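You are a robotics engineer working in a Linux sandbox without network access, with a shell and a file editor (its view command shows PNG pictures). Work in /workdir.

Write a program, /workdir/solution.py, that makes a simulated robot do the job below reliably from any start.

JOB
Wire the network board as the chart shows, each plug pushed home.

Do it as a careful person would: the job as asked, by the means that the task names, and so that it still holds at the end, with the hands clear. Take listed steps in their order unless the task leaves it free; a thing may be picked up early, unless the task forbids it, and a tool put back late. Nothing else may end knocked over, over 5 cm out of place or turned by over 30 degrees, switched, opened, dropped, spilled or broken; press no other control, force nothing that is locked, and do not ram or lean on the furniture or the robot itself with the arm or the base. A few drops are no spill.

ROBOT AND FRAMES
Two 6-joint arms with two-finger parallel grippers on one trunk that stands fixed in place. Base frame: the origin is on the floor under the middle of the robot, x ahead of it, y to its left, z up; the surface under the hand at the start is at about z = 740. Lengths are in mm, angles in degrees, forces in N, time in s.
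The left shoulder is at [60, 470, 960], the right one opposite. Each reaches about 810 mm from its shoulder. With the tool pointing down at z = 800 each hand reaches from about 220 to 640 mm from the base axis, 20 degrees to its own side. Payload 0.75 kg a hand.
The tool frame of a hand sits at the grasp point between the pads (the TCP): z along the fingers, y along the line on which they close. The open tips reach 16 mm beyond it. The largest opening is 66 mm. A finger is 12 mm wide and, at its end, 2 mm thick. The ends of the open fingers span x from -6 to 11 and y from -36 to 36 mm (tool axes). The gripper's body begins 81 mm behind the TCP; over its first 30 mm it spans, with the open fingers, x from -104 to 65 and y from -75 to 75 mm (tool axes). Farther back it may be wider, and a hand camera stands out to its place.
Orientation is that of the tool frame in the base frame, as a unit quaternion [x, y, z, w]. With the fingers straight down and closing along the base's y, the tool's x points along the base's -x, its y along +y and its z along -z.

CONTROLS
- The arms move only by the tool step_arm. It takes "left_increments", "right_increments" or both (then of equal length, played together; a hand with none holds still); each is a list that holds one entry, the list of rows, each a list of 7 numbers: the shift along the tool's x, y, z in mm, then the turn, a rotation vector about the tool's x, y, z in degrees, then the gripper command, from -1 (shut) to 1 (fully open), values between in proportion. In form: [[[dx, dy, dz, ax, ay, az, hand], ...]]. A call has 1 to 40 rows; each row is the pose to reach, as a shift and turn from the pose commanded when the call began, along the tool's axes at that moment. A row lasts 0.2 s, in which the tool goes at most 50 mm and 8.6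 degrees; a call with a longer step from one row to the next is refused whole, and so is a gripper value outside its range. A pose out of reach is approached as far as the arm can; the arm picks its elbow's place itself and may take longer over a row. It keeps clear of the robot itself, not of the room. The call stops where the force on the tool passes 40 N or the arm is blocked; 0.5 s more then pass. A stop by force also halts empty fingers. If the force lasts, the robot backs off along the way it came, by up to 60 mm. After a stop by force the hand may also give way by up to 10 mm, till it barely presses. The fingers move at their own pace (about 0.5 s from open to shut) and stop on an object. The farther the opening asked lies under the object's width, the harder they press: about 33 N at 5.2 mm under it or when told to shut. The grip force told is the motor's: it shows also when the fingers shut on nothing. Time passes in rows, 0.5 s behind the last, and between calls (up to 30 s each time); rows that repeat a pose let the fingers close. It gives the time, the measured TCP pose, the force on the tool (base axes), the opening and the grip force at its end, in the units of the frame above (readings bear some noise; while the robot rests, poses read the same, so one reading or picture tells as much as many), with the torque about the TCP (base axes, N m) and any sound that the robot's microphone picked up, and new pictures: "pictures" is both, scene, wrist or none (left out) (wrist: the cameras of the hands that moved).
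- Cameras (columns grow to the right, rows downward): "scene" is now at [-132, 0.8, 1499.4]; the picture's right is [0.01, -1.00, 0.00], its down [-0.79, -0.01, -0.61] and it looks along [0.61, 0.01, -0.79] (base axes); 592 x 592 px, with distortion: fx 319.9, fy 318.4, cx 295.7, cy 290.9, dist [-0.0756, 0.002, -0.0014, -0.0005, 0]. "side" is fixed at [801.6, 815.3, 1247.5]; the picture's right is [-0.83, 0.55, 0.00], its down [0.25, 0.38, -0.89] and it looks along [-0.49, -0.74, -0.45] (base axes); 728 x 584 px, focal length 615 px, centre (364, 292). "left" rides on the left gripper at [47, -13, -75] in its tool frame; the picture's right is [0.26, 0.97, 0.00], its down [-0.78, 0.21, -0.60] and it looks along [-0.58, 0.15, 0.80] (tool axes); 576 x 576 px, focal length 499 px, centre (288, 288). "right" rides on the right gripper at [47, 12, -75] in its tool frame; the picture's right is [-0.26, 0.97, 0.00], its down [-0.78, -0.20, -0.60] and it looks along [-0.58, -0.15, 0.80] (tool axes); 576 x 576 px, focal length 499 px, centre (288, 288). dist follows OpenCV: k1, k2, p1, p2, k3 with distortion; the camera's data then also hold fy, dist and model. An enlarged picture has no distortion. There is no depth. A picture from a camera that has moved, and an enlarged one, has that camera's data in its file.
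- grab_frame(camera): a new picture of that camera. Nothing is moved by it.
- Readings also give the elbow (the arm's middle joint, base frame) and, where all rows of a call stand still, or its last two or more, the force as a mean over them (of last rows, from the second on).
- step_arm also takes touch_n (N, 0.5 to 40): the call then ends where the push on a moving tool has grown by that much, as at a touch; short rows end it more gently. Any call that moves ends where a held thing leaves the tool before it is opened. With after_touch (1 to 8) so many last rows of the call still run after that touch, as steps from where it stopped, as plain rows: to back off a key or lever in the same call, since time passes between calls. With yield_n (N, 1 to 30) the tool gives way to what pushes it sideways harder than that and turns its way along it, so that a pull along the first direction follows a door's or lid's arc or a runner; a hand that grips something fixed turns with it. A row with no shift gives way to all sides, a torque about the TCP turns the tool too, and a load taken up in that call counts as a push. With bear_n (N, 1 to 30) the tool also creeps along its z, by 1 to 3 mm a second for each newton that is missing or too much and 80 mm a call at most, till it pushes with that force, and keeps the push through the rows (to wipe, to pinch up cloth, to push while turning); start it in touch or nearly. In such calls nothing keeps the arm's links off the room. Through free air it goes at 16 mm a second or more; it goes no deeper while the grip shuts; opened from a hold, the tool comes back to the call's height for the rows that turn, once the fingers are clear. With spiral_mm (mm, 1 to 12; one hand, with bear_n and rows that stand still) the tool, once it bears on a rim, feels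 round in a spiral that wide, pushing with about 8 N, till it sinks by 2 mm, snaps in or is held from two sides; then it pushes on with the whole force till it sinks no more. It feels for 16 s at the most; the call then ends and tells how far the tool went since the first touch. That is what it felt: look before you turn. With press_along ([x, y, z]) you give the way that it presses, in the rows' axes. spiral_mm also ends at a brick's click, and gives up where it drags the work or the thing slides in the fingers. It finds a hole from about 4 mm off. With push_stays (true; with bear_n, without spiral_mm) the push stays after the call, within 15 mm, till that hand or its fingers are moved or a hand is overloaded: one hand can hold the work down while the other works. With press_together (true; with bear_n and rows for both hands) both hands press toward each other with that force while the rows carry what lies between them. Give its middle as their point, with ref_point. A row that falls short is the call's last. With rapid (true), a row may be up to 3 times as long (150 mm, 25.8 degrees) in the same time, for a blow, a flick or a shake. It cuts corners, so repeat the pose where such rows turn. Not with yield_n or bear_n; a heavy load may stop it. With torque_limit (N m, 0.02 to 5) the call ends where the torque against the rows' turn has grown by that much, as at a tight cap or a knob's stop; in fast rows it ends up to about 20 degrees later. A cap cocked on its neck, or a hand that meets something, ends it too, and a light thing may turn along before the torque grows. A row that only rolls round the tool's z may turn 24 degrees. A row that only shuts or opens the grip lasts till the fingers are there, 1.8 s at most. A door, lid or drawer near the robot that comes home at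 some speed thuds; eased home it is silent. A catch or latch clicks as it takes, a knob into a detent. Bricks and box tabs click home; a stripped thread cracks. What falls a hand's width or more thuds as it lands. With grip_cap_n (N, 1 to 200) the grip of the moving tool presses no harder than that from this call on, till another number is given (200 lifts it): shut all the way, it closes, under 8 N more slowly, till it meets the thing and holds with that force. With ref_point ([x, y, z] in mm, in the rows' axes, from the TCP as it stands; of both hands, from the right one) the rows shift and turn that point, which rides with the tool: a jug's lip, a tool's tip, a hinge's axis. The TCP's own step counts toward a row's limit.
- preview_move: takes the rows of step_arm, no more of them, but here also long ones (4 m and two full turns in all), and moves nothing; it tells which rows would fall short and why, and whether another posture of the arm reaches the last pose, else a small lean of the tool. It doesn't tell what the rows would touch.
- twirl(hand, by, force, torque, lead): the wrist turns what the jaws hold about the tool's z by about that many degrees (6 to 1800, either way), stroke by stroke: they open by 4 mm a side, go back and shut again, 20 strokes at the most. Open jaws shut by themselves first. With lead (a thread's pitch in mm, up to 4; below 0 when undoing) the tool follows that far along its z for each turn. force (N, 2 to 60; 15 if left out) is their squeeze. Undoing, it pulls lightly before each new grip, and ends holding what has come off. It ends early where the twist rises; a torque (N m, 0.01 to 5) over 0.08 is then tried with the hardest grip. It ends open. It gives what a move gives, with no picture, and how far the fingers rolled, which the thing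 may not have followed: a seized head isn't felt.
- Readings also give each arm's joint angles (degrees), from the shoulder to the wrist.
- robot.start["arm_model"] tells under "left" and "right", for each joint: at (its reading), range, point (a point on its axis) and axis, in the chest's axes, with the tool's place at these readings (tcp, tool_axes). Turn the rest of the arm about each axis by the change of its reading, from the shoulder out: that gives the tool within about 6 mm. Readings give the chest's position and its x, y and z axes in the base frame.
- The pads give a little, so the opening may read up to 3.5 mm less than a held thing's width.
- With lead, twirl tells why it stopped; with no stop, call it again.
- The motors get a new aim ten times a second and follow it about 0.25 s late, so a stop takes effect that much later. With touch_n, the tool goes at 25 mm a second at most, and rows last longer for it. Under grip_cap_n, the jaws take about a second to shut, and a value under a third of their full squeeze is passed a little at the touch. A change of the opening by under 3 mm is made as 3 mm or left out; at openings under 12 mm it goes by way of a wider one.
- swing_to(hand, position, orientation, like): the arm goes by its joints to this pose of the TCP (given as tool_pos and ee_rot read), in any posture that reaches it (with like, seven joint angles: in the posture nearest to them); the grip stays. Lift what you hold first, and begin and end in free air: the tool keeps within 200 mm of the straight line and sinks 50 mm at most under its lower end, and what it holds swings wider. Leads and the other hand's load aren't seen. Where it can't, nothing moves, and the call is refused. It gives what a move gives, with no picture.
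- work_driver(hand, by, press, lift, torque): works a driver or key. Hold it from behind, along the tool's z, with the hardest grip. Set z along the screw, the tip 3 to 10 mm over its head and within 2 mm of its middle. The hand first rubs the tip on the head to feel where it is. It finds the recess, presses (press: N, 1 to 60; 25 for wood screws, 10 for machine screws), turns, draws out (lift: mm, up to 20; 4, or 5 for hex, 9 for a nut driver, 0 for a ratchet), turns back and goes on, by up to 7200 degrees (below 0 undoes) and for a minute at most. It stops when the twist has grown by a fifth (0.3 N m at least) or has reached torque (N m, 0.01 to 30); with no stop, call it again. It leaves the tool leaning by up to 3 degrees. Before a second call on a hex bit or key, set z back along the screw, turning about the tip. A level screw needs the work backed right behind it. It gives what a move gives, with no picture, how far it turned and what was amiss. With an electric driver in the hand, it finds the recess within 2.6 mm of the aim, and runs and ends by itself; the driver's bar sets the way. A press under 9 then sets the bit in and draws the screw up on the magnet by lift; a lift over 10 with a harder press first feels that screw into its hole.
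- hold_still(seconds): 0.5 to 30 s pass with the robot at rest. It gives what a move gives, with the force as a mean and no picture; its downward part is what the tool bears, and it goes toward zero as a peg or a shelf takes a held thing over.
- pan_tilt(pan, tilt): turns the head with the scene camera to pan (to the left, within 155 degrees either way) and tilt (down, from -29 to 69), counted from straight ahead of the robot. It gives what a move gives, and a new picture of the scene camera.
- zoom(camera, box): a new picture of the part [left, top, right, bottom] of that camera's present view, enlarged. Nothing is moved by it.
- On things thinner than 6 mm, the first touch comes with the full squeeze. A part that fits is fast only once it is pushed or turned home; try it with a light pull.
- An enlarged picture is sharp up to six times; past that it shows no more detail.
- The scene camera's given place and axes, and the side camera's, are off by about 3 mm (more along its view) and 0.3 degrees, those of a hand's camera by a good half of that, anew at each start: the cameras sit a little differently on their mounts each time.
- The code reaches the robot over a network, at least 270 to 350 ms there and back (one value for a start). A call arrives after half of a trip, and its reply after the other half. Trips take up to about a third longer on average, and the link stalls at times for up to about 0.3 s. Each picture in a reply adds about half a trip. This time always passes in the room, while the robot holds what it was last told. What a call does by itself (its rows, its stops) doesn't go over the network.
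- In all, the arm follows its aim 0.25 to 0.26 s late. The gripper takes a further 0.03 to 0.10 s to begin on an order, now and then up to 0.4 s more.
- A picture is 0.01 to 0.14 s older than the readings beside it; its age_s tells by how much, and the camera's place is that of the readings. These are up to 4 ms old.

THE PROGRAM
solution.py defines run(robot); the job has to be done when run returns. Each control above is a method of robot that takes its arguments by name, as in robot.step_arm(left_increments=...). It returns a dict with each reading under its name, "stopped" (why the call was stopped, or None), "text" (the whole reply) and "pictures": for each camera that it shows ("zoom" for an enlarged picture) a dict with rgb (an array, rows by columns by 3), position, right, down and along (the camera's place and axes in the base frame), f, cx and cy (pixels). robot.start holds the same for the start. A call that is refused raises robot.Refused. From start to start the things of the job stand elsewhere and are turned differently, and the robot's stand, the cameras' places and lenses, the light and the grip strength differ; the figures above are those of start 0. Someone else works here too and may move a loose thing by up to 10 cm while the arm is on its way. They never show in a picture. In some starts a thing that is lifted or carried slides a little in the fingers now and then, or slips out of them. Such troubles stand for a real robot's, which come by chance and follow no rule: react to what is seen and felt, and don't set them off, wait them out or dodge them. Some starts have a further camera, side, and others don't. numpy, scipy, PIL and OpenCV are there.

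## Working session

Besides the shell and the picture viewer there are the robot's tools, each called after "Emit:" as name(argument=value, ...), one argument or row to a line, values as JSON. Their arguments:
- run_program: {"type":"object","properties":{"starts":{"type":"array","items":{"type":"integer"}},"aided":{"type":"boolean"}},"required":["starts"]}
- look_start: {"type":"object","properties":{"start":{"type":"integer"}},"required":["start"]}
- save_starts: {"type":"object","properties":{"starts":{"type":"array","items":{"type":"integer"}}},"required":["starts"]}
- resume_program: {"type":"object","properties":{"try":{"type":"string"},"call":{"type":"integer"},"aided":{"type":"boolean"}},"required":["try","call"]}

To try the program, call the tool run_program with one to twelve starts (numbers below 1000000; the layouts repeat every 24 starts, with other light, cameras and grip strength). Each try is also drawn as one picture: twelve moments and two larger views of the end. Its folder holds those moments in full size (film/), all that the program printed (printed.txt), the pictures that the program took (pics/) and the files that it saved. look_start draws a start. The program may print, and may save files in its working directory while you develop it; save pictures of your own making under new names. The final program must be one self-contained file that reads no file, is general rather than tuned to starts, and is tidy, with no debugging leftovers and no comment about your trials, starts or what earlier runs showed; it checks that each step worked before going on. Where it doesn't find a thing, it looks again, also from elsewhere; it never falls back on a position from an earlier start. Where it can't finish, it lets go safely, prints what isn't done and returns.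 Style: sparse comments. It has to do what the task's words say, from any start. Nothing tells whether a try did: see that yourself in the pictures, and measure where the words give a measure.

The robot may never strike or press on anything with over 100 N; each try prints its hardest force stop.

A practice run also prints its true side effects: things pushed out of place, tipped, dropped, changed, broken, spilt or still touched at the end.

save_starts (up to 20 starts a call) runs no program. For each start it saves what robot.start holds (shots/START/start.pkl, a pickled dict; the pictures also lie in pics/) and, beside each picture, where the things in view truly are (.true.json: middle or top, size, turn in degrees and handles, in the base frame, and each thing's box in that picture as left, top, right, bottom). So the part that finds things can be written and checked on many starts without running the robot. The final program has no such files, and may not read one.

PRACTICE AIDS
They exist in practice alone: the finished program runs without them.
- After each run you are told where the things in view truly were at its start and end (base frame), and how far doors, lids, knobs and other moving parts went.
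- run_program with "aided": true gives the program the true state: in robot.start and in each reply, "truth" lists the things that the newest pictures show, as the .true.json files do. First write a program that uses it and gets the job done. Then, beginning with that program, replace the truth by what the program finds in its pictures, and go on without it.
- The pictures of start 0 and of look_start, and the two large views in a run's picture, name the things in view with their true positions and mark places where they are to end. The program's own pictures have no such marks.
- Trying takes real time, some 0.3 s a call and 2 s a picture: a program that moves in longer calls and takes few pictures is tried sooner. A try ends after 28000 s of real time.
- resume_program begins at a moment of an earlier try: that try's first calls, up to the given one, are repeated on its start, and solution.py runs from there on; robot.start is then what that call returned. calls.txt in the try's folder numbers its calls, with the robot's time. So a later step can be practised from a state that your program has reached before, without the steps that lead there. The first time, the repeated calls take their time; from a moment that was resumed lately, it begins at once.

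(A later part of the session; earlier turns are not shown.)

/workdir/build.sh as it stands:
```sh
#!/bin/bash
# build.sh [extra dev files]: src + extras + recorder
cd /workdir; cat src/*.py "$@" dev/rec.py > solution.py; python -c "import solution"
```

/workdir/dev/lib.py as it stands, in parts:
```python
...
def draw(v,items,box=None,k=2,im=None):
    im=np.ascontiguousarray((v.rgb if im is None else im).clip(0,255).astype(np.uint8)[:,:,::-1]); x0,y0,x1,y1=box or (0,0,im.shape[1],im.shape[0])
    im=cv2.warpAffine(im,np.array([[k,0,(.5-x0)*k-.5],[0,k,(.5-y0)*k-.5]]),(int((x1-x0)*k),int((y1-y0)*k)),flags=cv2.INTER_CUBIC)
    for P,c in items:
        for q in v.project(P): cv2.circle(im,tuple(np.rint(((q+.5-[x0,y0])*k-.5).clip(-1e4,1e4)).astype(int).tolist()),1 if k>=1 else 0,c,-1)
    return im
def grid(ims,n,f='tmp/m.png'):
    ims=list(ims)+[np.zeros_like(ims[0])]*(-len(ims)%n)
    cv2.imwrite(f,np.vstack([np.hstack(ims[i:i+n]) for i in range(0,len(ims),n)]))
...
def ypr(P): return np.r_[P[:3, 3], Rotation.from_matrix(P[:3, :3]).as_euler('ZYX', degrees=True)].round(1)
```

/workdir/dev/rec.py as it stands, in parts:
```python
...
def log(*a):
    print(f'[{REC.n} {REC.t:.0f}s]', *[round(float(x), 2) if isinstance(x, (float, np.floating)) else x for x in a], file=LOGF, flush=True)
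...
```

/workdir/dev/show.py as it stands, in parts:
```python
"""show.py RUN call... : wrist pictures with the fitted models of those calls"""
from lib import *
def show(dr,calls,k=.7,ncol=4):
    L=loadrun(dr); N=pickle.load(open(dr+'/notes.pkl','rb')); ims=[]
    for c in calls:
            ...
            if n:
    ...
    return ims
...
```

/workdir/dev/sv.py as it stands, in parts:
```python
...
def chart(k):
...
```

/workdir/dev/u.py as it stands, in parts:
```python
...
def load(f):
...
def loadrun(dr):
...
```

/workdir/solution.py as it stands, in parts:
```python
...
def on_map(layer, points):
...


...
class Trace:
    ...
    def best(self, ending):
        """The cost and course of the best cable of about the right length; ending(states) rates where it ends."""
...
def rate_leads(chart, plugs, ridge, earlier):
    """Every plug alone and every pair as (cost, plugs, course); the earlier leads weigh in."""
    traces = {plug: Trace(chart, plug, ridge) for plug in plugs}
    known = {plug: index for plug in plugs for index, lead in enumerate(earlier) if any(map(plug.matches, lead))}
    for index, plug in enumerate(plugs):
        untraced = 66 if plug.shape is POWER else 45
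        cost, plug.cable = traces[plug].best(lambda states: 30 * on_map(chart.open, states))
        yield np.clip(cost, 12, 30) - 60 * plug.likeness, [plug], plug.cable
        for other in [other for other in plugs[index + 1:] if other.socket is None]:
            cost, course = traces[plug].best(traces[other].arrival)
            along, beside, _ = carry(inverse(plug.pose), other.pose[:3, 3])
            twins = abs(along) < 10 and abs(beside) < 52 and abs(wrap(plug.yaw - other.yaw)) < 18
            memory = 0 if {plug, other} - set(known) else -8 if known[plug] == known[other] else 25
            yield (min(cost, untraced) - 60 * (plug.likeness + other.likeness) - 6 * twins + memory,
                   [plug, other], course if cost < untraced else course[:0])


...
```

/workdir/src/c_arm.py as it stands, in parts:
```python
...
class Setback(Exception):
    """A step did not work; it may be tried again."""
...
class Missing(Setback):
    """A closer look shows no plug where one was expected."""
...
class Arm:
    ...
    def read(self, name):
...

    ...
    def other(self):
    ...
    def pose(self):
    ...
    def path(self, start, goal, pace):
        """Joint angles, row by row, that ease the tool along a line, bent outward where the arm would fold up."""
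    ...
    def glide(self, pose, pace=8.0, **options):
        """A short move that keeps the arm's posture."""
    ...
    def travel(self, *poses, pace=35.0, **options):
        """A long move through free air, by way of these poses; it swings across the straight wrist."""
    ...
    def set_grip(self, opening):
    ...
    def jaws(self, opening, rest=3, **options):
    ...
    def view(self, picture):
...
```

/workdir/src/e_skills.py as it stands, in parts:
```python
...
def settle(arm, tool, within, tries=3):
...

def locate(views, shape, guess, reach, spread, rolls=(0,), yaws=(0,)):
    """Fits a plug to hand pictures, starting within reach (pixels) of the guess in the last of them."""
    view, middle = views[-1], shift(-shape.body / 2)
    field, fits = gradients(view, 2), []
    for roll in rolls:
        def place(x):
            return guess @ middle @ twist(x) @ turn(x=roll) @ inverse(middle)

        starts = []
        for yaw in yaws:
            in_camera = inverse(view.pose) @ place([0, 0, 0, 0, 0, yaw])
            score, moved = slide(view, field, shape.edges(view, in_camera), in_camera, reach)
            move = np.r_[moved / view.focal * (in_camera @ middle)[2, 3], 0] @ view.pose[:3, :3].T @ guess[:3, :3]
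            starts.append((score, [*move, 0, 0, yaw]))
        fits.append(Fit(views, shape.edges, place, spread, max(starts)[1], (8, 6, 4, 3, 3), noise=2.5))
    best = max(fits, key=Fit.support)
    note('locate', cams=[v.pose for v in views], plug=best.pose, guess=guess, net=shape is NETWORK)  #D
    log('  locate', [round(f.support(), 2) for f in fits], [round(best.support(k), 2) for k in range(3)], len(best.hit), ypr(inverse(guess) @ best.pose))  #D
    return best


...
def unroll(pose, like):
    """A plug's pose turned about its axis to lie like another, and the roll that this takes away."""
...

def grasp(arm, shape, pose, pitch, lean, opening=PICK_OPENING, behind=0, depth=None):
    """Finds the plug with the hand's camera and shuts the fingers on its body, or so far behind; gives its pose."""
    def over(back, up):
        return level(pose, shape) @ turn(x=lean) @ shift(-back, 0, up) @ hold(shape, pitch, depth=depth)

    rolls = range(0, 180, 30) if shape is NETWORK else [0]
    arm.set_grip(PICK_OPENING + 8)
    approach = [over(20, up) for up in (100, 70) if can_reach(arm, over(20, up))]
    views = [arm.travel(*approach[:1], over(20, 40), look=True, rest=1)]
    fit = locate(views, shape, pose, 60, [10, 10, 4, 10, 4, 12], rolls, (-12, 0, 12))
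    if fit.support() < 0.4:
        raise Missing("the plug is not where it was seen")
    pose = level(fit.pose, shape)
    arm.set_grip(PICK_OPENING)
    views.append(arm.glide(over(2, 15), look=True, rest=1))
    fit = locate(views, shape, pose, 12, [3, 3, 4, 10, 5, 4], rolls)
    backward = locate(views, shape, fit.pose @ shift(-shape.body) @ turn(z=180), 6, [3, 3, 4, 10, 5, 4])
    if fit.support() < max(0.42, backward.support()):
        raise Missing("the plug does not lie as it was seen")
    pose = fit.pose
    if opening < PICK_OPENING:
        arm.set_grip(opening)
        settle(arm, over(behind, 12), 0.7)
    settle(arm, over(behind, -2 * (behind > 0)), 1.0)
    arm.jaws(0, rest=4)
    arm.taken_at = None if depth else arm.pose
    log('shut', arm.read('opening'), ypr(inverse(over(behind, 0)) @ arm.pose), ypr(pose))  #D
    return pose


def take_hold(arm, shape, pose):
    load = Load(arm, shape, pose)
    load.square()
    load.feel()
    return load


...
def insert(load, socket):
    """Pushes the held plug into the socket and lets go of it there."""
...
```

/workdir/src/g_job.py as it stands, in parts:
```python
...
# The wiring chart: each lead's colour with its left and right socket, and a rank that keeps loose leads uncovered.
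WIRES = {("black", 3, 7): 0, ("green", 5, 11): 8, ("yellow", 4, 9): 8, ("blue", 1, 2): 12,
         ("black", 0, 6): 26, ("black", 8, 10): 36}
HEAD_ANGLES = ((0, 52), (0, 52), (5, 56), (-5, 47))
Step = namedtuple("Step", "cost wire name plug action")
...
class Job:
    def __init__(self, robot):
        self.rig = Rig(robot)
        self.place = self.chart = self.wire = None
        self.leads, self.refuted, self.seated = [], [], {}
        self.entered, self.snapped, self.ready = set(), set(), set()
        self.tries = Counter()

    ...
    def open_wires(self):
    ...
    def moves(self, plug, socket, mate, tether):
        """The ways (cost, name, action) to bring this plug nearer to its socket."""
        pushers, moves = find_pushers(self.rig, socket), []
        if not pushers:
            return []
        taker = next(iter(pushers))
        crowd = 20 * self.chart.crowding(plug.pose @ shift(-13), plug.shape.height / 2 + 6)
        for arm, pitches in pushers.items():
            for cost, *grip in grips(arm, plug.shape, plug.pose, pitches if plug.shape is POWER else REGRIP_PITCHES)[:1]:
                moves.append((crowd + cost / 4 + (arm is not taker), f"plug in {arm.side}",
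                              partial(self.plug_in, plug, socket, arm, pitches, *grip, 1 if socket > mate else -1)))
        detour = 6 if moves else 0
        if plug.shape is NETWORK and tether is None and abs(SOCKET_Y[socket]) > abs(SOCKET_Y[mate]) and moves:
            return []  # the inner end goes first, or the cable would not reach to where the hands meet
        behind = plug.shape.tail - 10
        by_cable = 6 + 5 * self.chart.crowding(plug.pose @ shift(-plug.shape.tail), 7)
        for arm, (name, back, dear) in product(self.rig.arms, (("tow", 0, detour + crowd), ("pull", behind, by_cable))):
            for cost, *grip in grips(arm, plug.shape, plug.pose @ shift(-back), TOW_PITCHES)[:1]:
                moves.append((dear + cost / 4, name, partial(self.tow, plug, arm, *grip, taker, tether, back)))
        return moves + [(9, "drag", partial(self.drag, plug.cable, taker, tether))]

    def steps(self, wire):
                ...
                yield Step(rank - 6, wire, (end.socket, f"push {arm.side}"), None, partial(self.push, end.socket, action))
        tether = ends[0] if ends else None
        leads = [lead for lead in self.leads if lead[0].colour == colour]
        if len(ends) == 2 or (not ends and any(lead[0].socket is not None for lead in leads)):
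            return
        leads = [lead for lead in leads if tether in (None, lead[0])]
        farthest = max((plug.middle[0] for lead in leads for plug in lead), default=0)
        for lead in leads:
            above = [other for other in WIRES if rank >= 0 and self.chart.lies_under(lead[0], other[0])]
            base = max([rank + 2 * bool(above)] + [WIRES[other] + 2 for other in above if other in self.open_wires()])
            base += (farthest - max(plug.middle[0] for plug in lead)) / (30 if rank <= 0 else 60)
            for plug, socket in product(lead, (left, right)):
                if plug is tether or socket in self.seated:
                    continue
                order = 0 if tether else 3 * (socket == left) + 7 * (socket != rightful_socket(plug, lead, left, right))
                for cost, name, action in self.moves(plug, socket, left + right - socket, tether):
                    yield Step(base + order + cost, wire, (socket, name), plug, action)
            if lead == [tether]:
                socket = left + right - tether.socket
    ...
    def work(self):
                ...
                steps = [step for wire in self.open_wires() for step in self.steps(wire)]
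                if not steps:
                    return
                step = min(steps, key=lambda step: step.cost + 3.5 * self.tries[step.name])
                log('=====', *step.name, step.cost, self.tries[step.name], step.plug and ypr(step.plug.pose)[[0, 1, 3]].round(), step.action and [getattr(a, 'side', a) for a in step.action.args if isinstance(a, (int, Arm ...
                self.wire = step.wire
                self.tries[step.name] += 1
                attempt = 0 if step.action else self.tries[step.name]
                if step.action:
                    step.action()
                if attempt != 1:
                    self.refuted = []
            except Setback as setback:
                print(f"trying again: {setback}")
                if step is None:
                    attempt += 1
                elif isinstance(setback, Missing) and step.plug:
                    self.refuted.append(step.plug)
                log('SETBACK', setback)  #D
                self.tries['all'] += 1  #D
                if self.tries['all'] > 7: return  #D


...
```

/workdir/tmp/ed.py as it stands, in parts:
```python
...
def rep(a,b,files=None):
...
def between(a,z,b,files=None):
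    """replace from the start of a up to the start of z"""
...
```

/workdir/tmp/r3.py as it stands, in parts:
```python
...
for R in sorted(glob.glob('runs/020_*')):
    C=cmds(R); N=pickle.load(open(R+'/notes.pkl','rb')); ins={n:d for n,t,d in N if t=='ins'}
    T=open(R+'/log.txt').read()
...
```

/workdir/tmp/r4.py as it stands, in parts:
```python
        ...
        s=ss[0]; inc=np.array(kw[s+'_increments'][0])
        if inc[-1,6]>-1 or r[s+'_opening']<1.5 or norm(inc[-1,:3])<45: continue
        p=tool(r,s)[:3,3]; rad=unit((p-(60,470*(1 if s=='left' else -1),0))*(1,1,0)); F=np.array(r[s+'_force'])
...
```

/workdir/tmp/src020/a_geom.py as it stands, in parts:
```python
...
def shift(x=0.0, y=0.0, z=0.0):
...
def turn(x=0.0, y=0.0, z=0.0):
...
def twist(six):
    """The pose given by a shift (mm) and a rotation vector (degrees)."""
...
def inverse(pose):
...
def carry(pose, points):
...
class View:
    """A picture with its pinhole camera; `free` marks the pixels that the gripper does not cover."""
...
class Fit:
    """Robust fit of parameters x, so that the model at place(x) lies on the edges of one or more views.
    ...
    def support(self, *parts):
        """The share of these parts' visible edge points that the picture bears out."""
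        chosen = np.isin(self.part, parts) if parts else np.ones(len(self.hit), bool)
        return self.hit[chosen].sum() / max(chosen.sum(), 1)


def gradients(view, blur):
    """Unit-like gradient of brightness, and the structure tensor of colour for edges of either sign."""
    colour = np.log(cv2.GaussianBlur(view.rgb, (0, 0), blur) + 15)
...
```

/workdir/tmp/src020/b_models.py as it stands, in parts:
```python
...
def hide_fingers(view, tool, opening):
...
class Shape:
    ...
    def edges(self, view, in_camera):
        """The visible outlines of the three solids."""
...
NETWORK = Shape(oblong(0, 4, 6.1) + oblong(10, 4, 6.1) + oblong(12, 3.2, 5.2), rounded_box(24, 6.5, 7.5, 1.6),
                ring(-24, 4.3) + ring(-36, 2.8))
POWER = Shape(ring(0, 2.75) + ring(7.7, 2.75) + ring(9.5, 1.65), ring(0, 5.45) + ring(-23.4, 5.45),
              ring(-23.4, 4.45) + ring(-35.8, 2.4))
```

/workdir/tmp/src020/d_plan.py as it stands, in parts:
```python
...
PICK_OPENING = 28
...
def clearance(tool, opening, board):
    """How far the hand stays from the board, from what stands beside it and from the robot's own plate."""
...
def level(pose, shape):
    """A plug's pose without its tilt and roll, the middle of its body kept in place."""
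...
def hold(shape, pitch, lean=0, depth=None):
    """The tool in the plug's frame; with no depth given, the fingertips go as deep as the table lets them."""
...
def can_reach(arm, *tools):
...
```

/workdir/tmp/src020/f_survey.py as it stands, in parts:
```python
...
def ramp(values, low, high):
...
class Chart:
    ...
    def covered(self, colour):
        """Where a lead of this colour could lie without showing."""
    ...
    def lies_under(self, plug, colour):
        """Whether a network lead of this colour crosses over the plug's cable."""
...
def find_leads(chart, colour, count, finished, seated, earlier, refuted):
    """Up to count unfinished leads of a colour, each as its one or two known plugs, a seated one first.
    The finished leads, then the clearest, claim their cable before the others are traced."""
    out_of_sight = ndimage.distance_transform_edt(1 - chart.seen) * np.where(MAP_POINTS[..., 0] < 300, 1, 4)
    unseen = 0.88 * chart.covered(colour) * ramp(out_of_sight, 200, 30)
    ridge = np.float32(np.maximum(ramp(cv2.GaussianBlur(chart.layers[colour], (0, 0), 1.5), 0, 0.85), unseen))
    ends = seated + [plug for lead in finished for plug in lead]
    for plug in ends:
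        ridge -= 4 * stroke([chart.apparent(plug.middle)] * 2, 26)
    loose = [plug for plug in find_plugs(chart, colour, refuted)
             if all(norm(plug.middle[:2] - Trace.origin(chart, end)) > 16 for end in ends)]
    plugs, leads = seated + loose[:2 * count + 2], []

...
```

View /workdir/tmp/m.png

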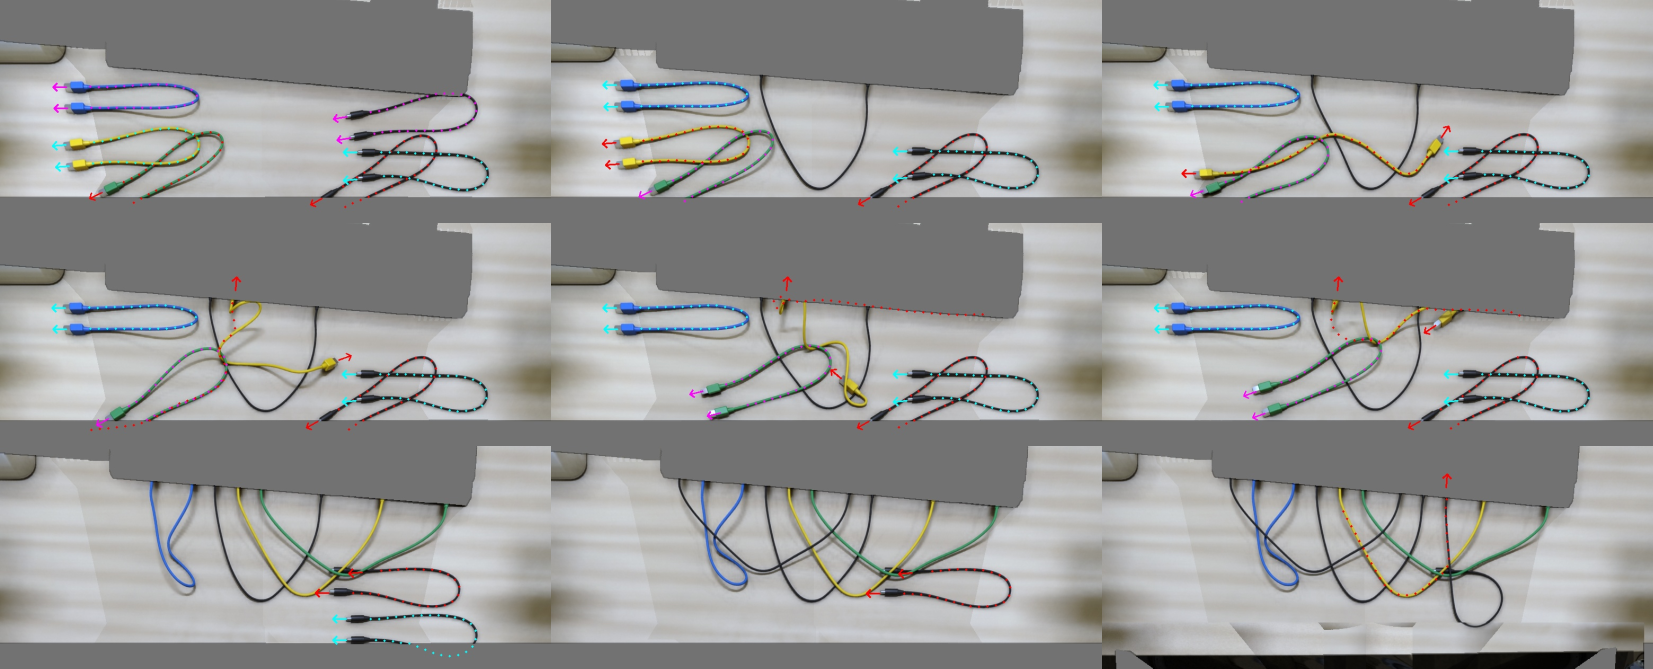

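```bash
cd /workdir; tmp/rg 020_start60 180 343 'locate|====|SETB|shut|cable|rolled|regrip' 140 | head -30; python dev/show.py k=.55 020_start60 181 189 197 198 227; python - <<'P'
import pickle
L=pickle.load(open('runs/020_start60/log.pkl','rb'))
for n,name,kw,d in L:
    if n in (181,189,197):
        print(n,[(x['centre'],x['yaw'],x['tilt'],x['foot_top_z']) for x in d['truth'] if x['name']=='network plug' and x['centre'][1]<0])
P
```

```text
[180] ===== 9 plug in right -7.99 0 [337 -130 -70.] [9, 'right', 30, 0, 1]
[181] locate [0.39, 0.23, 0.39, 0.36, 0.27, 0.26] [0.0, 0.56, 0.11] 98 [1.9 -0.5 1.7 9 0.2 -8.6]
[181] SETBACK the plug is not where it was seen
[188] ===== 9 plug in right -7.99 1 [341 -140 -70.] [9, 'right', 30, 0, 1]
[189] locate [0.32, 0.27, 0.29, 0.32, 0.25, 0.22] [0.0, 0.49, 0.05] 106 [-5.8 -1.1 -0.8 8.6 0.6 -7.7]
[189] SETBACK the plug is not where it was seen
[196] ===== 9 pull -1.96 0 [326 -109 120.] ['right', 30, 0, 'right']
[197] locate [0.4, 0.43, 0.46, 0.45, 0.55, 0.47] [0.65, 0.52, 0.52] 110 [0.1 4.3 5.5 1.4 -3.2 117.8]
[198] locate [0.39, 0.38, 0.34, 0.42, 0.37, 0.4] [0.36, 0.49, 0.24] 230 [-2.7 -1.1 1.5 -1 1.1 88.1]
[198] locate [0.56] [0.69, 0.48, 0.24] 281 [1 1.3 0.9 3.4 -1.4 7.9]
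[198] SETBACK the plug does not lie as it was seen
[205] ===== 9 plug in right -7.23 2 [329 -123 -80.] [9, 'right', 30, 0, 1]
[206] locate [0.21, 0.24, 0.25, 0.26, 0.24, 0.29] [0.0, 0.45, 0.06] 96 [8.7 6.8 2.8 -3.1 -0.1 151.5]
[206] SETBACK the plug is not where it was seen
[213] ===== 9 drag 1 0 [344 -129 -30.] ['right']
[218] cable 0.0
[218] SETBACK the fingers missed the cable
[226] ===== 9 tow -1.23 1 [345 -130 -140.] ['right', 30, 8, 'right', 0]
[228] locate [0.45, 0.32, 0.41, 0.52, 0.46, 0.41] [0.56, 0.55, 0.4] 103 [2.5 5.4 -0.5 11.1 0.4 84.3]
[229] locate [0.4, 0.37, 0.35, 0.31, 0.4, 0.38] [0.3, 0.47, 0.31] 243 [-2.3 -1.9 -1.4 -0.5 -0.4 122 ]
[229] locate [0.26] [0.21, 0.32, 0.27] 260 [-0.9 1.1 -0.2 1.3 0.5 -1.8]
[229] SETBACK the plug does not lie as it was seen
[237] ===== 9 pull -0.5 1 [362 -120 -135.] ['right', 0, 8, 'right']
[239] locate [0.41, 0.43, 0.45, 0.39, 0.47, 0.47] [0.75, 0.42, 0.29] 102 [17.4 -0.7 4.5 10.1 -1.9 146.6]
[240] locate [0.32, 0.5, 0.41, 0.28, 0.38, 0.56] [0.6, 0.63, 0.33] 245 [1.6 0.2 1.6 -2.1 7.5 148.1]
[240] locate [0.4] [0.1, 0.78, 0.24] 253 [-0.4 -0.6 -0.8 -1.3 1.7 -0.6]
[246] shut 4.8 [-0.5 0.1 2 0 -0.4 0 ] [343.7 -131.7 753.2 -126.9 7.5 148.1]
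[247] cable 4.8
[260] ===== 9 drag 1 1 [333 -136 95.] ['right']
[264] cable 2.4
181 [([325.0, -123.0, 755.0], 40.0, 58, [737.0, 773.0])]
189 [([325.0, -123.0, 755.0], 40.0, 58, [737.0, 773.0])]
197 [([325.0, -123.0, 755.0], 40.0, 58, [737.0, 773.0])]
```

View /workdir/tmp/m.png

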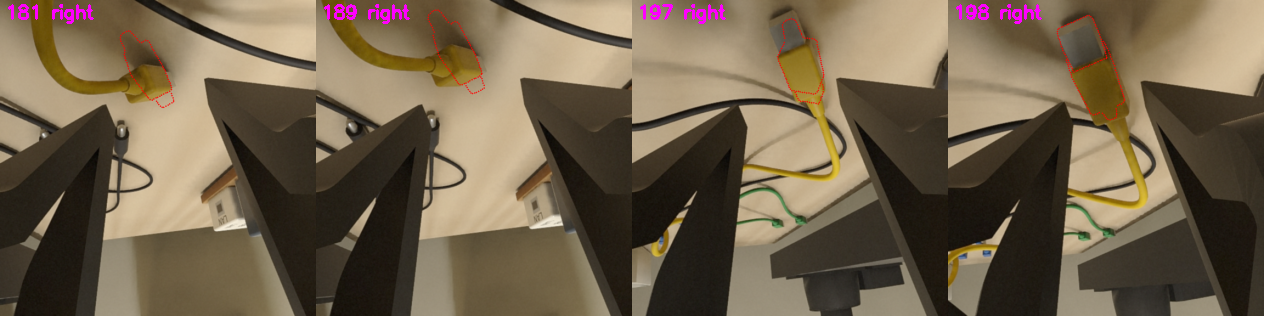

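```bash
cd /workdir && for r in 60 49 70 85 72; do echo $r; tmp/lg 020_start$r '= (4|5|9|11) (plug|tow|pull)|rolled' 75 | sed 's/ [0-9]*s\]/]/; s/\[[0-9]*, .*//; s/=====//' | head -12 | tr '\n' ' '; echo; done; cat > tmp/r5.py <<'E'
import sys,time
sys.path.insert(0,'dev')
from lib import *
def t(R,c):
    L=loadrun('runs/'+R); N=pickle.load(open('runs/'+R+'/notes.pkl','rb')); d=[x for x in N if x[0]==c and x[1]=='locate'][0][2]
    side,p=list(L[c][3]['pictures'].items())[0]; v=View(load(p['file'])); v.pose=d['cams'][-1]
    mount=[x for x in N if x[1]=='job'][0][2]['mounts'][side=='right']; hide_fingers(v,v.pose@inverse(mount),L[c][3][side+'_opening'])
    S=NETWORK if d['net'] else POWER; rolls=range(0,180,30) if d['net'] else [0]; t0=time.time()
    a=locate([v],S,d['guess'],60,[10,10,4,10,4,12],rolls,[(0,y) for y in(-12,0,12)]); t1=time.time()
    b=locate([v],S,d['guess']@shift(z=5),90,[15,15,5,10,20,25],rolls,list(product((0,18,36),range(-42,43,14))))
    print(R,c,round(a.support(),2),round(b.support(),2),ypr(a.pose),ypr(b.pose),round(t1-t0,1),round(time.time()-t1,1))
    return cv2.resize(draw(v,[(carry(b.pose,S.edges(v,inverse(v.pose)@b.pose).points),(0,0,255))],k=1)[:330,120:450],(260,260),interpolation=cv2.INTER_AREA)
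grid([t('020_start60',c) for c in (181,189,206,228,239)]+[t('020_start55',265)],6)
E
cat > tmp/p7.py <<'E'
from ed import *
rep('rolls=(0,), yaws=(0,)):', 'rolls=(0,), turns=((0, 0),)):')
rep('''        for yaw in yaws:
            in_camera = inverse(view.pose) @ place([0, 0, 0, 0, 0, yaw])''', '''        for tilt, yaw in turns:
            in_camera = inverse(view.pose) @ place([0, 0, 0, 0, tilt, yaw])''')
rep('[*move, 0, 0, yaw]', '[*move, 0, tilt, yaw]')
E
PYTHONPATH=tmp python tmp/p7.py; python tmp/r5.py
```

```text
60
[100]  9 tow 10.06 0 [331.0 367.0 95.] ['left', 30, 0, 'right', 0 [119]  4 plug in left -2.74 0 [272.0 313.0 90.]  [131] rolled -0.28 -89.72 [0] [180]  9 plug in right -7.99 0 [337.0 -130.0 -70.]  [188]  9 plug in right -7.99 1 [341.0 -140.0 -70.]  [196]  9 pull -1.96 0 [326.0 -109.0 120.] ['right', 30, 0, 'right [205]  9 plug in right -7.23 2 [329.0 -123.0 -80.]  [226]  9 tow -1.23 1 [345.0 -130.0 -140.] ['right', 30, 8, 'right [237]  9 pull -0.5 1 [362.0 -120.0 -135.] ['right', 0, 8, 'right' [276]  9 pull -1.05 2 [303.0 -46.0 50.] ['right', 10, 0, 'right'] [292]  9 plug in right -2.85 3 [300.0 -56.0 50.]  [343]  9 tow -5.48 2 [412.0 -138.0 125.] ['right', -30, -16, 'ri 
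49
[116]  11 tow 10.5 0 [271.0 330.0 120.] ['left', 20, 0, 'right',  [135]  5 plug in left -4.5 0 [229.0 250.0 115.]  [149] rolled 0.05 -90.05 [0] [201]  11 plug in right -8.0 0 [374.0 -65.0 -5.]  [213] rolled 0.11 89.89 [0] [310] rolled 0.19 89.81 [0] [371] rolled 0.07 -90.07 [0] [490]  9 pull 18.67 0 [358.0 205.0 115.] ['left', 30, 0, 'right' [512]  4 plug in right -4.7 0 [298.0 -46.0 120.]  [523] rolled -62.71 -27.29  [571]  9 plug in right -7.24 0 [330.0 -66.0 65.]  [584] rolled 90.1 -0.1 [90] 
70
[124]  9 tow 10.0 0 [435.0 421.0 75.] ['left', 30, 0, 'right', 0] [142]  4 plug in left -5.0 0 [383.0 296.0 70.]  [154] rolled -0.17 -89.83 [0] [206]  9 plug in right -7.0 0 [286.0 18.0 -135.]  [219] rolled -58.91 -31.09  [288]  9 tow -6.5 1 [504.0 -40.0 165.] ['right', -30, 0, 'right', [307]  9 plug in right -7.86 1 [349.0 -82.0 90.]  [350]  11 tow 10.96 0 [425.0 157.0 115.] ['left', 20, 0, 'right' [370]  5 plug in left -4.49 0 [321.0 7.0 60.]  [385] rolled 08 -89.92 [0] [432]  11 plug in right -6.5 0 [299.0 153.0 140.]  [520] rolled 0.15 89.85 [0] 
85
[127]  9 tow 8.0 0 [371.0 356.0 90.] ['left', 30, 0, 'right', 0] [144]  4 plug in left -5.0 0 [322.0 243.0 50.]  [157] rolled -62.42 -27.58  [207]  9 plug in right -6.34 0 [305.0 -68.0 -85.]  [249]  11 tow 8.0 0 [271.0 313.0 100.] ['left', 30, 0, 'right', 0 [280]  5 plug in left -3.25 0 [223.0 249.0 80.]  [292] rolled 89.93 0.07 [90] [342]  11 plug in right -7.51 0 [268.0 -95.0 -90.]  [356] rolled -32.24 -57.76  [480] rolled -0.17 90.17 [0] [618] rolled 0.0 -90.0 [0] [773] rolled 05 -89.95 [0] 
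72
[118]  11 tow 10.0 0 [275.0 403.0 105.] ['left', 30, 0, 'right',  [135]  5 plug in left -4.5 0 [251.0 319.0 100.]  [148] rolled 0.17 -90.17 [0] [196]  11 plug in right -6.2 0 [396.0 -46.0 -110.]  [213] rolled 90.1 -0.1 [90] [278] rolled -0.14 90.14 [0] [376] rolled -49.2 -40.8  [493]  4 plug in left 15.7 0 [311.0 123.0 120.]  [498]  4 pull 1.05 0 [311.0 123.0 120.] ['right', 30, 0, 'left'] [521]  4 plug in left -4.5 1 [284.0 170.0 110.]  [533] rolled 90.03 03 [90] [581]  9 plug in right -4.9 0 [335.0 148.0 110.]  
020_start60 181 0.39 0.92 [ 333.3 -131.1  749.2  -61.     0.2   -8.6] [ 332.9 -131.2  748.1  -48.7   31.7   90.5] 0.2 0.4
020_start60 189 0.32 0.62 [ 334.1 -134.   746.7  -61.4    0.6   -7.7] [ 334.1 -132.3  744.7  -41.5   36.     6.5] 0.2 0.4
020_start60 206 0.29 0.91 [ 333.3 -129.2  750.3  -83.1   -0.1  151.5] [ 333.1 -131.7  748.4  -49.3   28.4   90.7] 0.2 0.6
020_start60 228 0.52 0.54 [ 342.2 -134.3  747.  -128.9    0.4   84.3] [ 346.6 -131.5  752.  -126.4    3.1    0.2] 0.3 0.5
020_start60 239 0.47 0.6 [ 344.4 -130.3  752.  -124.9   -1.9  146.6] [ 343.8 -131.5  752.9 -125.8    8.4  147.1] 0.2 0.5
020_start55 265 0.39 0.52 [327.6 240.6 745.9 112.5   0.7   2.3] [328.8 240.7 753.4 106.1  -3.3  -3.6] 0.3 0.4
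```

View /workdir/tmp/m.png

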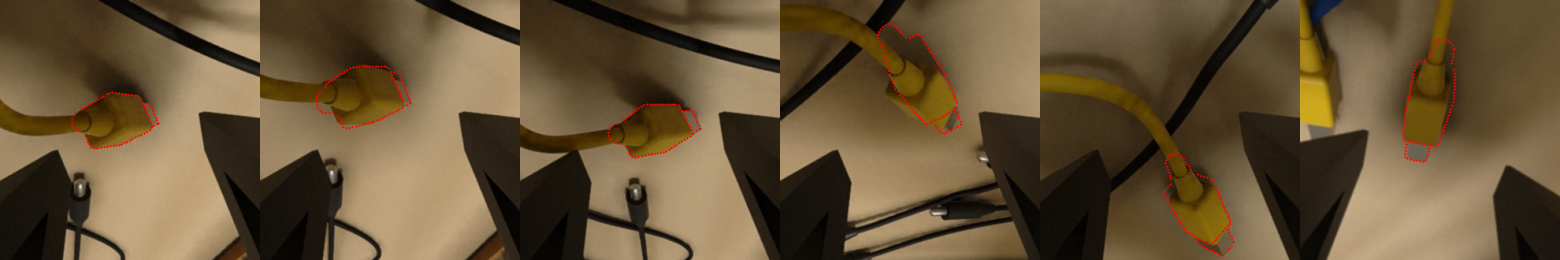

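```bash
cd /workdir && cat > tmp/p8.py <<'E'
from ed import *
rep('rolls=(0,), turns=((0, 0),)):', 'rolls=(0,), yaws=(0,), tilts=(0,)):')
rep('''    for roll in rolls:
        def place''', '''    for roll, tilt in product(rolls, tilts):
        def place''')
rep('for tilt, yaw in turns:', 'for yaw in yaws:')
rep('guess @ middle @ twist(x) @ turn(x=roll) @', 'guess @ middle @ twist(x) @ turn(y=tilt) @ turn(x=roll) @')
rep('place([0, 0, 0, 0, tilt, yaw])', 'place([0, 0, 0, 0, 0, yaw])')
rep('[*move, 0, tilt, yaw]', '[*move, 0, 0, yaw]')
E
PYTHONPATH=tmp python tmp/p8.py; sed -i 's/\[(0,y) for y in(-12,0,12)\]/(-12,0,12)/; s/list(product((0,18,36),range(-42,43,14)))/range(-42,43,7),(0,15,30,45)/; s/shift(z=5),90,\[15,15,5,10,20,25\]/shift(z=3),90,[15,15,5,10,8,25]/' tmp/r5.py; python tmp/r5.py
```

```text
020_start60 181 0.39 0.67 [ 333.3 -131.1  749.2  -61.     0.2   -8.6] [ 330.9 -130.1  743.9  -57.    43.5   85.2] 0.2 1.3
020_start60 189 0.32 0.91 [ 334.1 -134.   746.7  -61.4    0.6   -7.7] [ 332.8 -131.3  747.8  -48.9   31.8   90.4] 0.2 1.4
020_start60 206 0.29 0.68 [ 333.3 -129.2  750.3  -83.1   -0.1  151.5] [ 319.8 -127.4  751.4 -119.5   31.5   52.8] 0.2 1.4
020_start60 228 0.52 0.87 [ 342.2 -134.3  747.  -128.9    0.4   84.3] [ 340.5 -135.2  748.4 -126.    14.3  140.6] 0.2 1.3
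020_start60 239 0.47 0.76 [ 344.4 -130.3  752.  -124.9   -1.9  146.6] [ 342.1 -133.4  750.2 -126.8   11.3  143.2] 0.2 1.4
020_start55 265 0.39 0.76 [327.6 240.6 745.9 112.5   0.7   2.3] [325.9 247.8 745.2 110.1  28.5   2.9] 0.2 1.3
```

View /workdir/tmp/m.png

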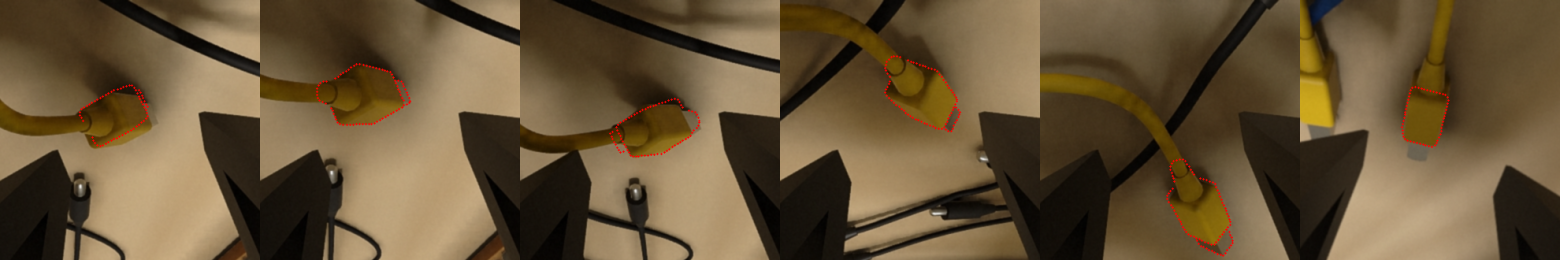

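```bash
cd /workdir && cat > tmp/p9.py <<'E'
from ed import *
rep('''        return self.hit[chosen].sum() / max(chosen.sum(), 1)
''', '''        return self.hit[chosen].sum() / max(chosen.sum(), 1)

    def merit(self):
        return (self.support() - 0.25) * len(self.hit)
''')
rep('    best = max(fits, key=Fit.support)', '    best = max(fits, key=Fit.merit)')
between('def grasp(', 'def take_hold', '''def spot(view, shape, guess, rolls):
    """Finds a plug near the guess; a twisted cable may hold it tilted."""
    fit = locate([view], shape, guess, 60, [10, 10, 4, 10, 4, 12], rolls, (-12, 0, 12))
    if fit.support() < 0.7:
        fits = [locate([view], shape, guess @ turn(z=yaw), 80, [12, 12, 5, 10, 8, 12], rolls, (-9, 0, 9), (-12, 0, 15, 30))
                for yaw in (-27, 0, 27)]
        wide = max(fits, key=Fit.merit)
        log('wide', fit.support(), wide.support(), ypr(fit.pose), ypr(wide.pose))  #D
        if wide.support() > fit.support() + 0.12:
            return wide
    return fit


def grasp(arm, shape, pose, pitch, lean, opening=PICK_OPENING, behind=0, depth=None):
    """Finds the plug with the hand's camera and shuts the fingers on its body, or so far behind; gives its pose."""
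    def over(back, up, ease=0):
        return level(pose, shape) @ turn(x=lean) @ shift(-back, 0, up) @ hold(shape, pitch - ease, depth=depth)

    rolls = range(0, 180, 30) if shape is NETWORK else [0]
    arm.set_grip(PICK_OPENING + 8)
    approach = [over(20, up) for up in (100, 70) if can_reach(arm, over(20, up))]
    views = [arm.travel(*approach[:1], over(20, 40), look=True, rest=1)]
    fit = spot(views[0], shape, pose, rolls)
    if fit.support() < 0.4:
        raise Missing("the plug is not where it was seen")
    pose, _ = unroll(fit.pose, level(fit.pose, shape))
    if clearance(over(behind, 2), opening, arm.rig.board) < 0 and not depth:
        raise Setback("there is no room for the hand at the plug")
    arm.set_grip(PICK_OPENING)
    views.append(arm.glide(over(2, 15), look=True, rest=1))
    fit = locate(views, shape, pose, 12, [3, 3, 4, 10, 6, 4], rolls, tilts=(-8, 0, 8))
    backward = locate(views, shape, fit.pose @ shift(-shape.body) @ turn(z=180), 6, [3, 3, 4, 10, 5, 4])
    if fit.support() < max(0.42, backward.support()):
        raise Missing("the plug does not lie as it was seen")
    pose, tilt = fit.pose, -np.degrees(np.arcsin(fit.pose[2, 0]))
    if abs(tilt) > 6 and not behind and can_reach(arm, over(0, 0, tilt)):
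        if clearance(over(0, 0, tilt), opening, arm.rig.board) > 2:
            pitch -= tilt
            arm.glide(over(0, 15))
    if opening < PICK_OPENING:
        arm.set_grip(opening)
        settle(arm, over(behind, 12), 0.7)
    settle(arm, over(behind, -2 * (behind > 0)), 1.0)
    arm.jaws(0, rest=4)
    arm.taken_at = None if depth else arm.pose
    log('shut', arm.read('opening'), ypr(inverse(over(behind, 0)) @ arm.pose), ypr(pose))  #D
    return pose


''')
E
PYTHONPATH=tmp python tmp/p9.py; sed -i 's/^    b=locate.*/    b=spot(v,S,d["guess"],rolls)/; s/^grid.*/grid([t("020_start60",c) for c in (181,189,206,228,239)]+[t("020_start55",265),t("020_start55",647),t("020_start88",759),t("020_start49",491)],9)/; s/(260,260)/(180,180)/' tmp/r5.py; python tmp/r5.py
```

```text
020_start60 181 0.39 0.66 [ 333.4 -128.6  745.9  -80.8    1.    65.2] [ 322.1 -133.   747.6 -107.2   31.8  147.6] 0.2 2.0
020_start60 189 0.32 0.93 [ 334.1 -134.   746.7  -61.4    0.6   -7.7] [ 333.  -132.   747.2  -48.2   31.5   90.4] 0.2 2.0
020_start60 206 0.29 0.91 [ 333.3 -129.2  750.3  -83.1   -0.1  151.5] [ 333.3 -132.7  747.6  -48.5   28.    90.3] 0.2 1.9
020_start60 228 0.52 0.85 [ 342.2 -134.3  747.  -128.9    0.4   84.3] [ 340.  -135.7  747.9 -125.8   13.8  140.2] 0.2 1.9
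020_start60 239 0.47 0.81 [ 344.4 -130.3  752.  -124.9   -1.9  146.6] [ 341.5 -134.1  749.2 -126.9   11.7  142.6] 0.2 2.0
020_start55 265 0.39 0.78 [327.6 240.6 745.9 112.5   0.7   2.3] [325.8 247.1 748.5 110.4  -5.9   5.8] 0.2 1.9Traceback (most recent call last):
  File "/workdir/tmp/r5.py", line 13, in <module>
    grid([t("020_start60",c) for c in (181,189,206,228,239)]+[t("020_start55",265),t("020_start55",647),t("020_start88",759),t("020_start49",491)],9)
                                                                                   ~^^^^^^^^^^^^^^^^^^^
  File "/workdir/tmp/r5.py", line 5, in t
    L=loadrun('runs/'+R); N=pickle.load(open('runs/'+R+'/notes.pkl','rb')); d=[x for x in N if x[0]==c and x[1]=='locate'][0][2]
                                                                              ~~~~~~~~~~~~~~~~~~~~~~~~~~~~~~~~~~~~~~~~~~~~^^^
IndexError: list index out of range
```

```bash
cd /workdir && cat > tmp/p10.py <<'E'
from ed import *
between('WIRES = {', 'HEAD_ANGLES', '''WIRES = {("black", 3, 7): 0, ("green", 5, 11): 12, ("yellow", 4, 9): 12, ("blue", 1, 2): 40,
         ("black", 0, 6): 66, ("black", 8, 10): 80}
''')
rep('''            above = [other for other in WIRES if rank >= 0 and self.chart.lies_under(lead[0], other[0])]
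            base = max([rank + 2 * bool(above)] + [WIRES[other] + 2 for other in above if other in self.open_wires()])
''', '''            above = [other for other in WIRES if rank >= 0 and self.chart.lies_under(lead[0], other[0])]
            base = max([rank + 2 * bool(above)] + [WIRES[other] + 8 for other in above if other in self.open_wires()])
''')
rep('''        return moves + [(9, "drag",''', '''        return moves + [(-6 if socket in self.caught else 9, "drag",''')
rep('''self.entered, self.snapped, self.ready = set(), set(), set()''', '''self.entered, self.snapped, self.caught, self.ready = set(), set(), set(), set()''')
rep('''                if step.action:
                    step.action()
''', '''                if step.action:
                    self.caught.discard(step.name[0])
                    step.action()
''')
rep('''                elif isinstance(setback, Missing) and step.plug:''', '''                elif isinstance(setback, Snag):
                    self.caught.add(step.name[0])
                elif isinstance(setback, Missing) and step.plug:''')
rep("self.tries['all'] > 7", "self.tries['all'] > 9 or REC.t > 3300")
rep('''    unseen = 0.88 * chart.covered(colour) * ramp(out_of_sight, 200, 30)''',
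    '''    unseen = (0.88 - 0.25 * chart.seen) * chart.covered(colour) * ramp(out_of_sight, 200, 30)''')
E
PYTHONPATH=tmp python tmp/p10.py; cat dev/rs.py; python dev/rs.py 020_start85 940 1000
```

```text
"""rs.py RUN [from to]: replays the surveys of a run (head views only) -> tmp/m.png"""
from lib import *
import time
src=open('dev/rec.py').read(); exec(src[src.index('def paint'):src.index('def debug_survey')])
def charts(run,a=0,b=9999):
    dr='runs/'+run; L=loadrun(dr)
    for n,tag,d in pickle.load(open(dr+'/notes.pkl','rb')):
        if tag!='job' or not a<=n<=b: continue
        k=max(i for i in L if i<=n and L[i][1]=='pan_tilt')+1; V=[]
        while k in L and L[k][1]=='zoom': V.append(View(load(L[k][3]['pictures']['zoom']['file']))); k+=1
        B=board_pose(d['state'][12:])
        for v in V:
            v.pose=shift(*d['state'][12:14]-d['place'][:2])@v.pose
            for pose,blocks in ((shift(5),PLATE),(B,BOARD_BLOCKS),(B@shift(25),BASKET)): hide_blocks(v,pose,blocks)
        yield n,Chart(V),B,d
if __name__=='__main__':
    ims=[];leads=[];old=set()
    for n,C,B,d in charts(sys.argv[1],*map(int,sys.argv[2:4])):
        t=time.time(); S=d['snapped']; ends={s:Plug('black',socket_pose(B,s),socket=s) for s in S}
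        W=[w[1:] for w in WIRES if w[0]=='black']; fin=[[ends[s] for s in w] for w in W if set(w)<=S]; beg=[ends[s] for w in W for s in w if s in S and not set(w)<=S]
        if len(fin)==3: break
        loose=find_plugs(C,'black',[])
        for s in beg:
            if s.socket not in old:
                gone=[l for l in leads if not all(any(p.matches(q) for q in loose) for p in l)]
                if gone: gone[0].append(s)
        old=S; leads=find_leads(C,'black',3-len(fin),fin,beg,leads,[])
        print(n,'%.1fs'%(time.time()-t),' | '.join('c%.0f '%l[0].cost+' '.join('%d,%d,%d(%.2f)'%(*p.middle[:2],p.yaw,p.likeness) if p.socket is None else '#%d'%p.socket for p in l) for l in leads),[round(float(p.likeness),2) for p in loose])
        im=paint(C,leads,.6)[:240,150:]; im=im.copy(); cv2.putText(im,str(n),(4,16),0,.55,(0,0,255),2); ims.append(im)
    grid(ims,min(3,len(ims)))
941 1.0s c17 321,-143,90(0.85) 362,-204,95(0.42) [0.85, 0.49, 0.42, 0.35]
981 0.9s c30 #8 [0.52, 0.37]
994 0.9s c30 #8 [0.52, 0.37]
```

View /workdir/tmp/m.png

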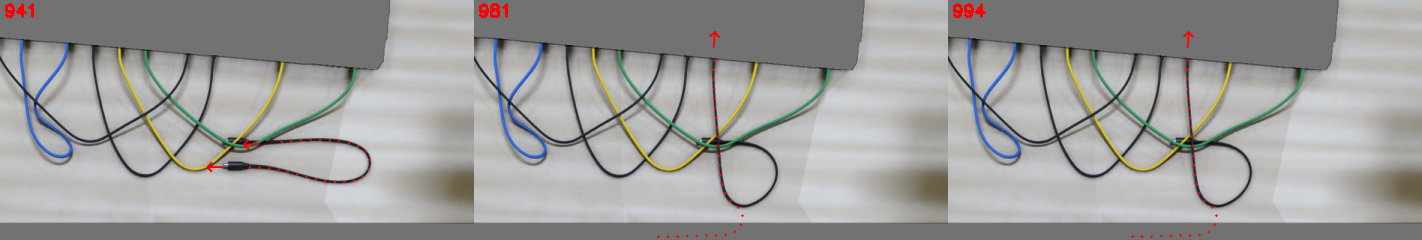

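```bash
cd /workdir && cat > tmp/p11.py <<'E'
from ed import *
rep('''        cost, plug.cable = traces[plug].best(lambda states: 30 * on_map(chart.open, states))
''', '''        in_the_open = chart.open * (30 - 25 * cv2.dilate(chart.covered(plug.colour), np.ones((31, 31))))
        cost, plug.cable = traces[plug].best(partial(on_map, in_the_open))
''')
E
PYTHONPATH=tmp python tmp/p11.py; python dev/rs.py 020_start85 940 1000; python dev/rs.py 020_start72 640 900 | cut -c1-150; ./build.sh; python -m pyflakes solution.py 2>&1 | head; rm -rf tmp/src023; cp -r src tmp/src023
```

```text
941 1.1s c17 321,-143,90(0.85) 362,-204,95(0.42) [0.85, 0.49, 0.42, 0.35]
981 0.9s c23 #8 [0.52, 0.37]
994 0.9s c23 #8 [0.52, 0.37]
644 1.5s c2 318,-150,90(0.88) 355,-151,95(0.85) | c15 262,-111,85(0.86) [0.88, 0.86, 0.85]
688 1.7s c30 #6 277,-107,100(0.80) | c14 262,-110,85(0.75) [0.8, 0.75, 0.49]
709 1.5s c24 #6 314,187,75(0.90) | c14 262,-110,85(0.86) [0.9, 0.86]
755 1.3s c13 263,-111,85(0.87) | c29 #6 [0.87]
790 1.1s c13 263,-111,85(0.87) | c27 #6 [0.87]
817 0.9s c13 263,-111,85(0.87) [0.87]
856 0.8s c20 #10 [0.42]
869 0.8s c20 #10 [0.42]
python3.13: No module named pyflakes
```

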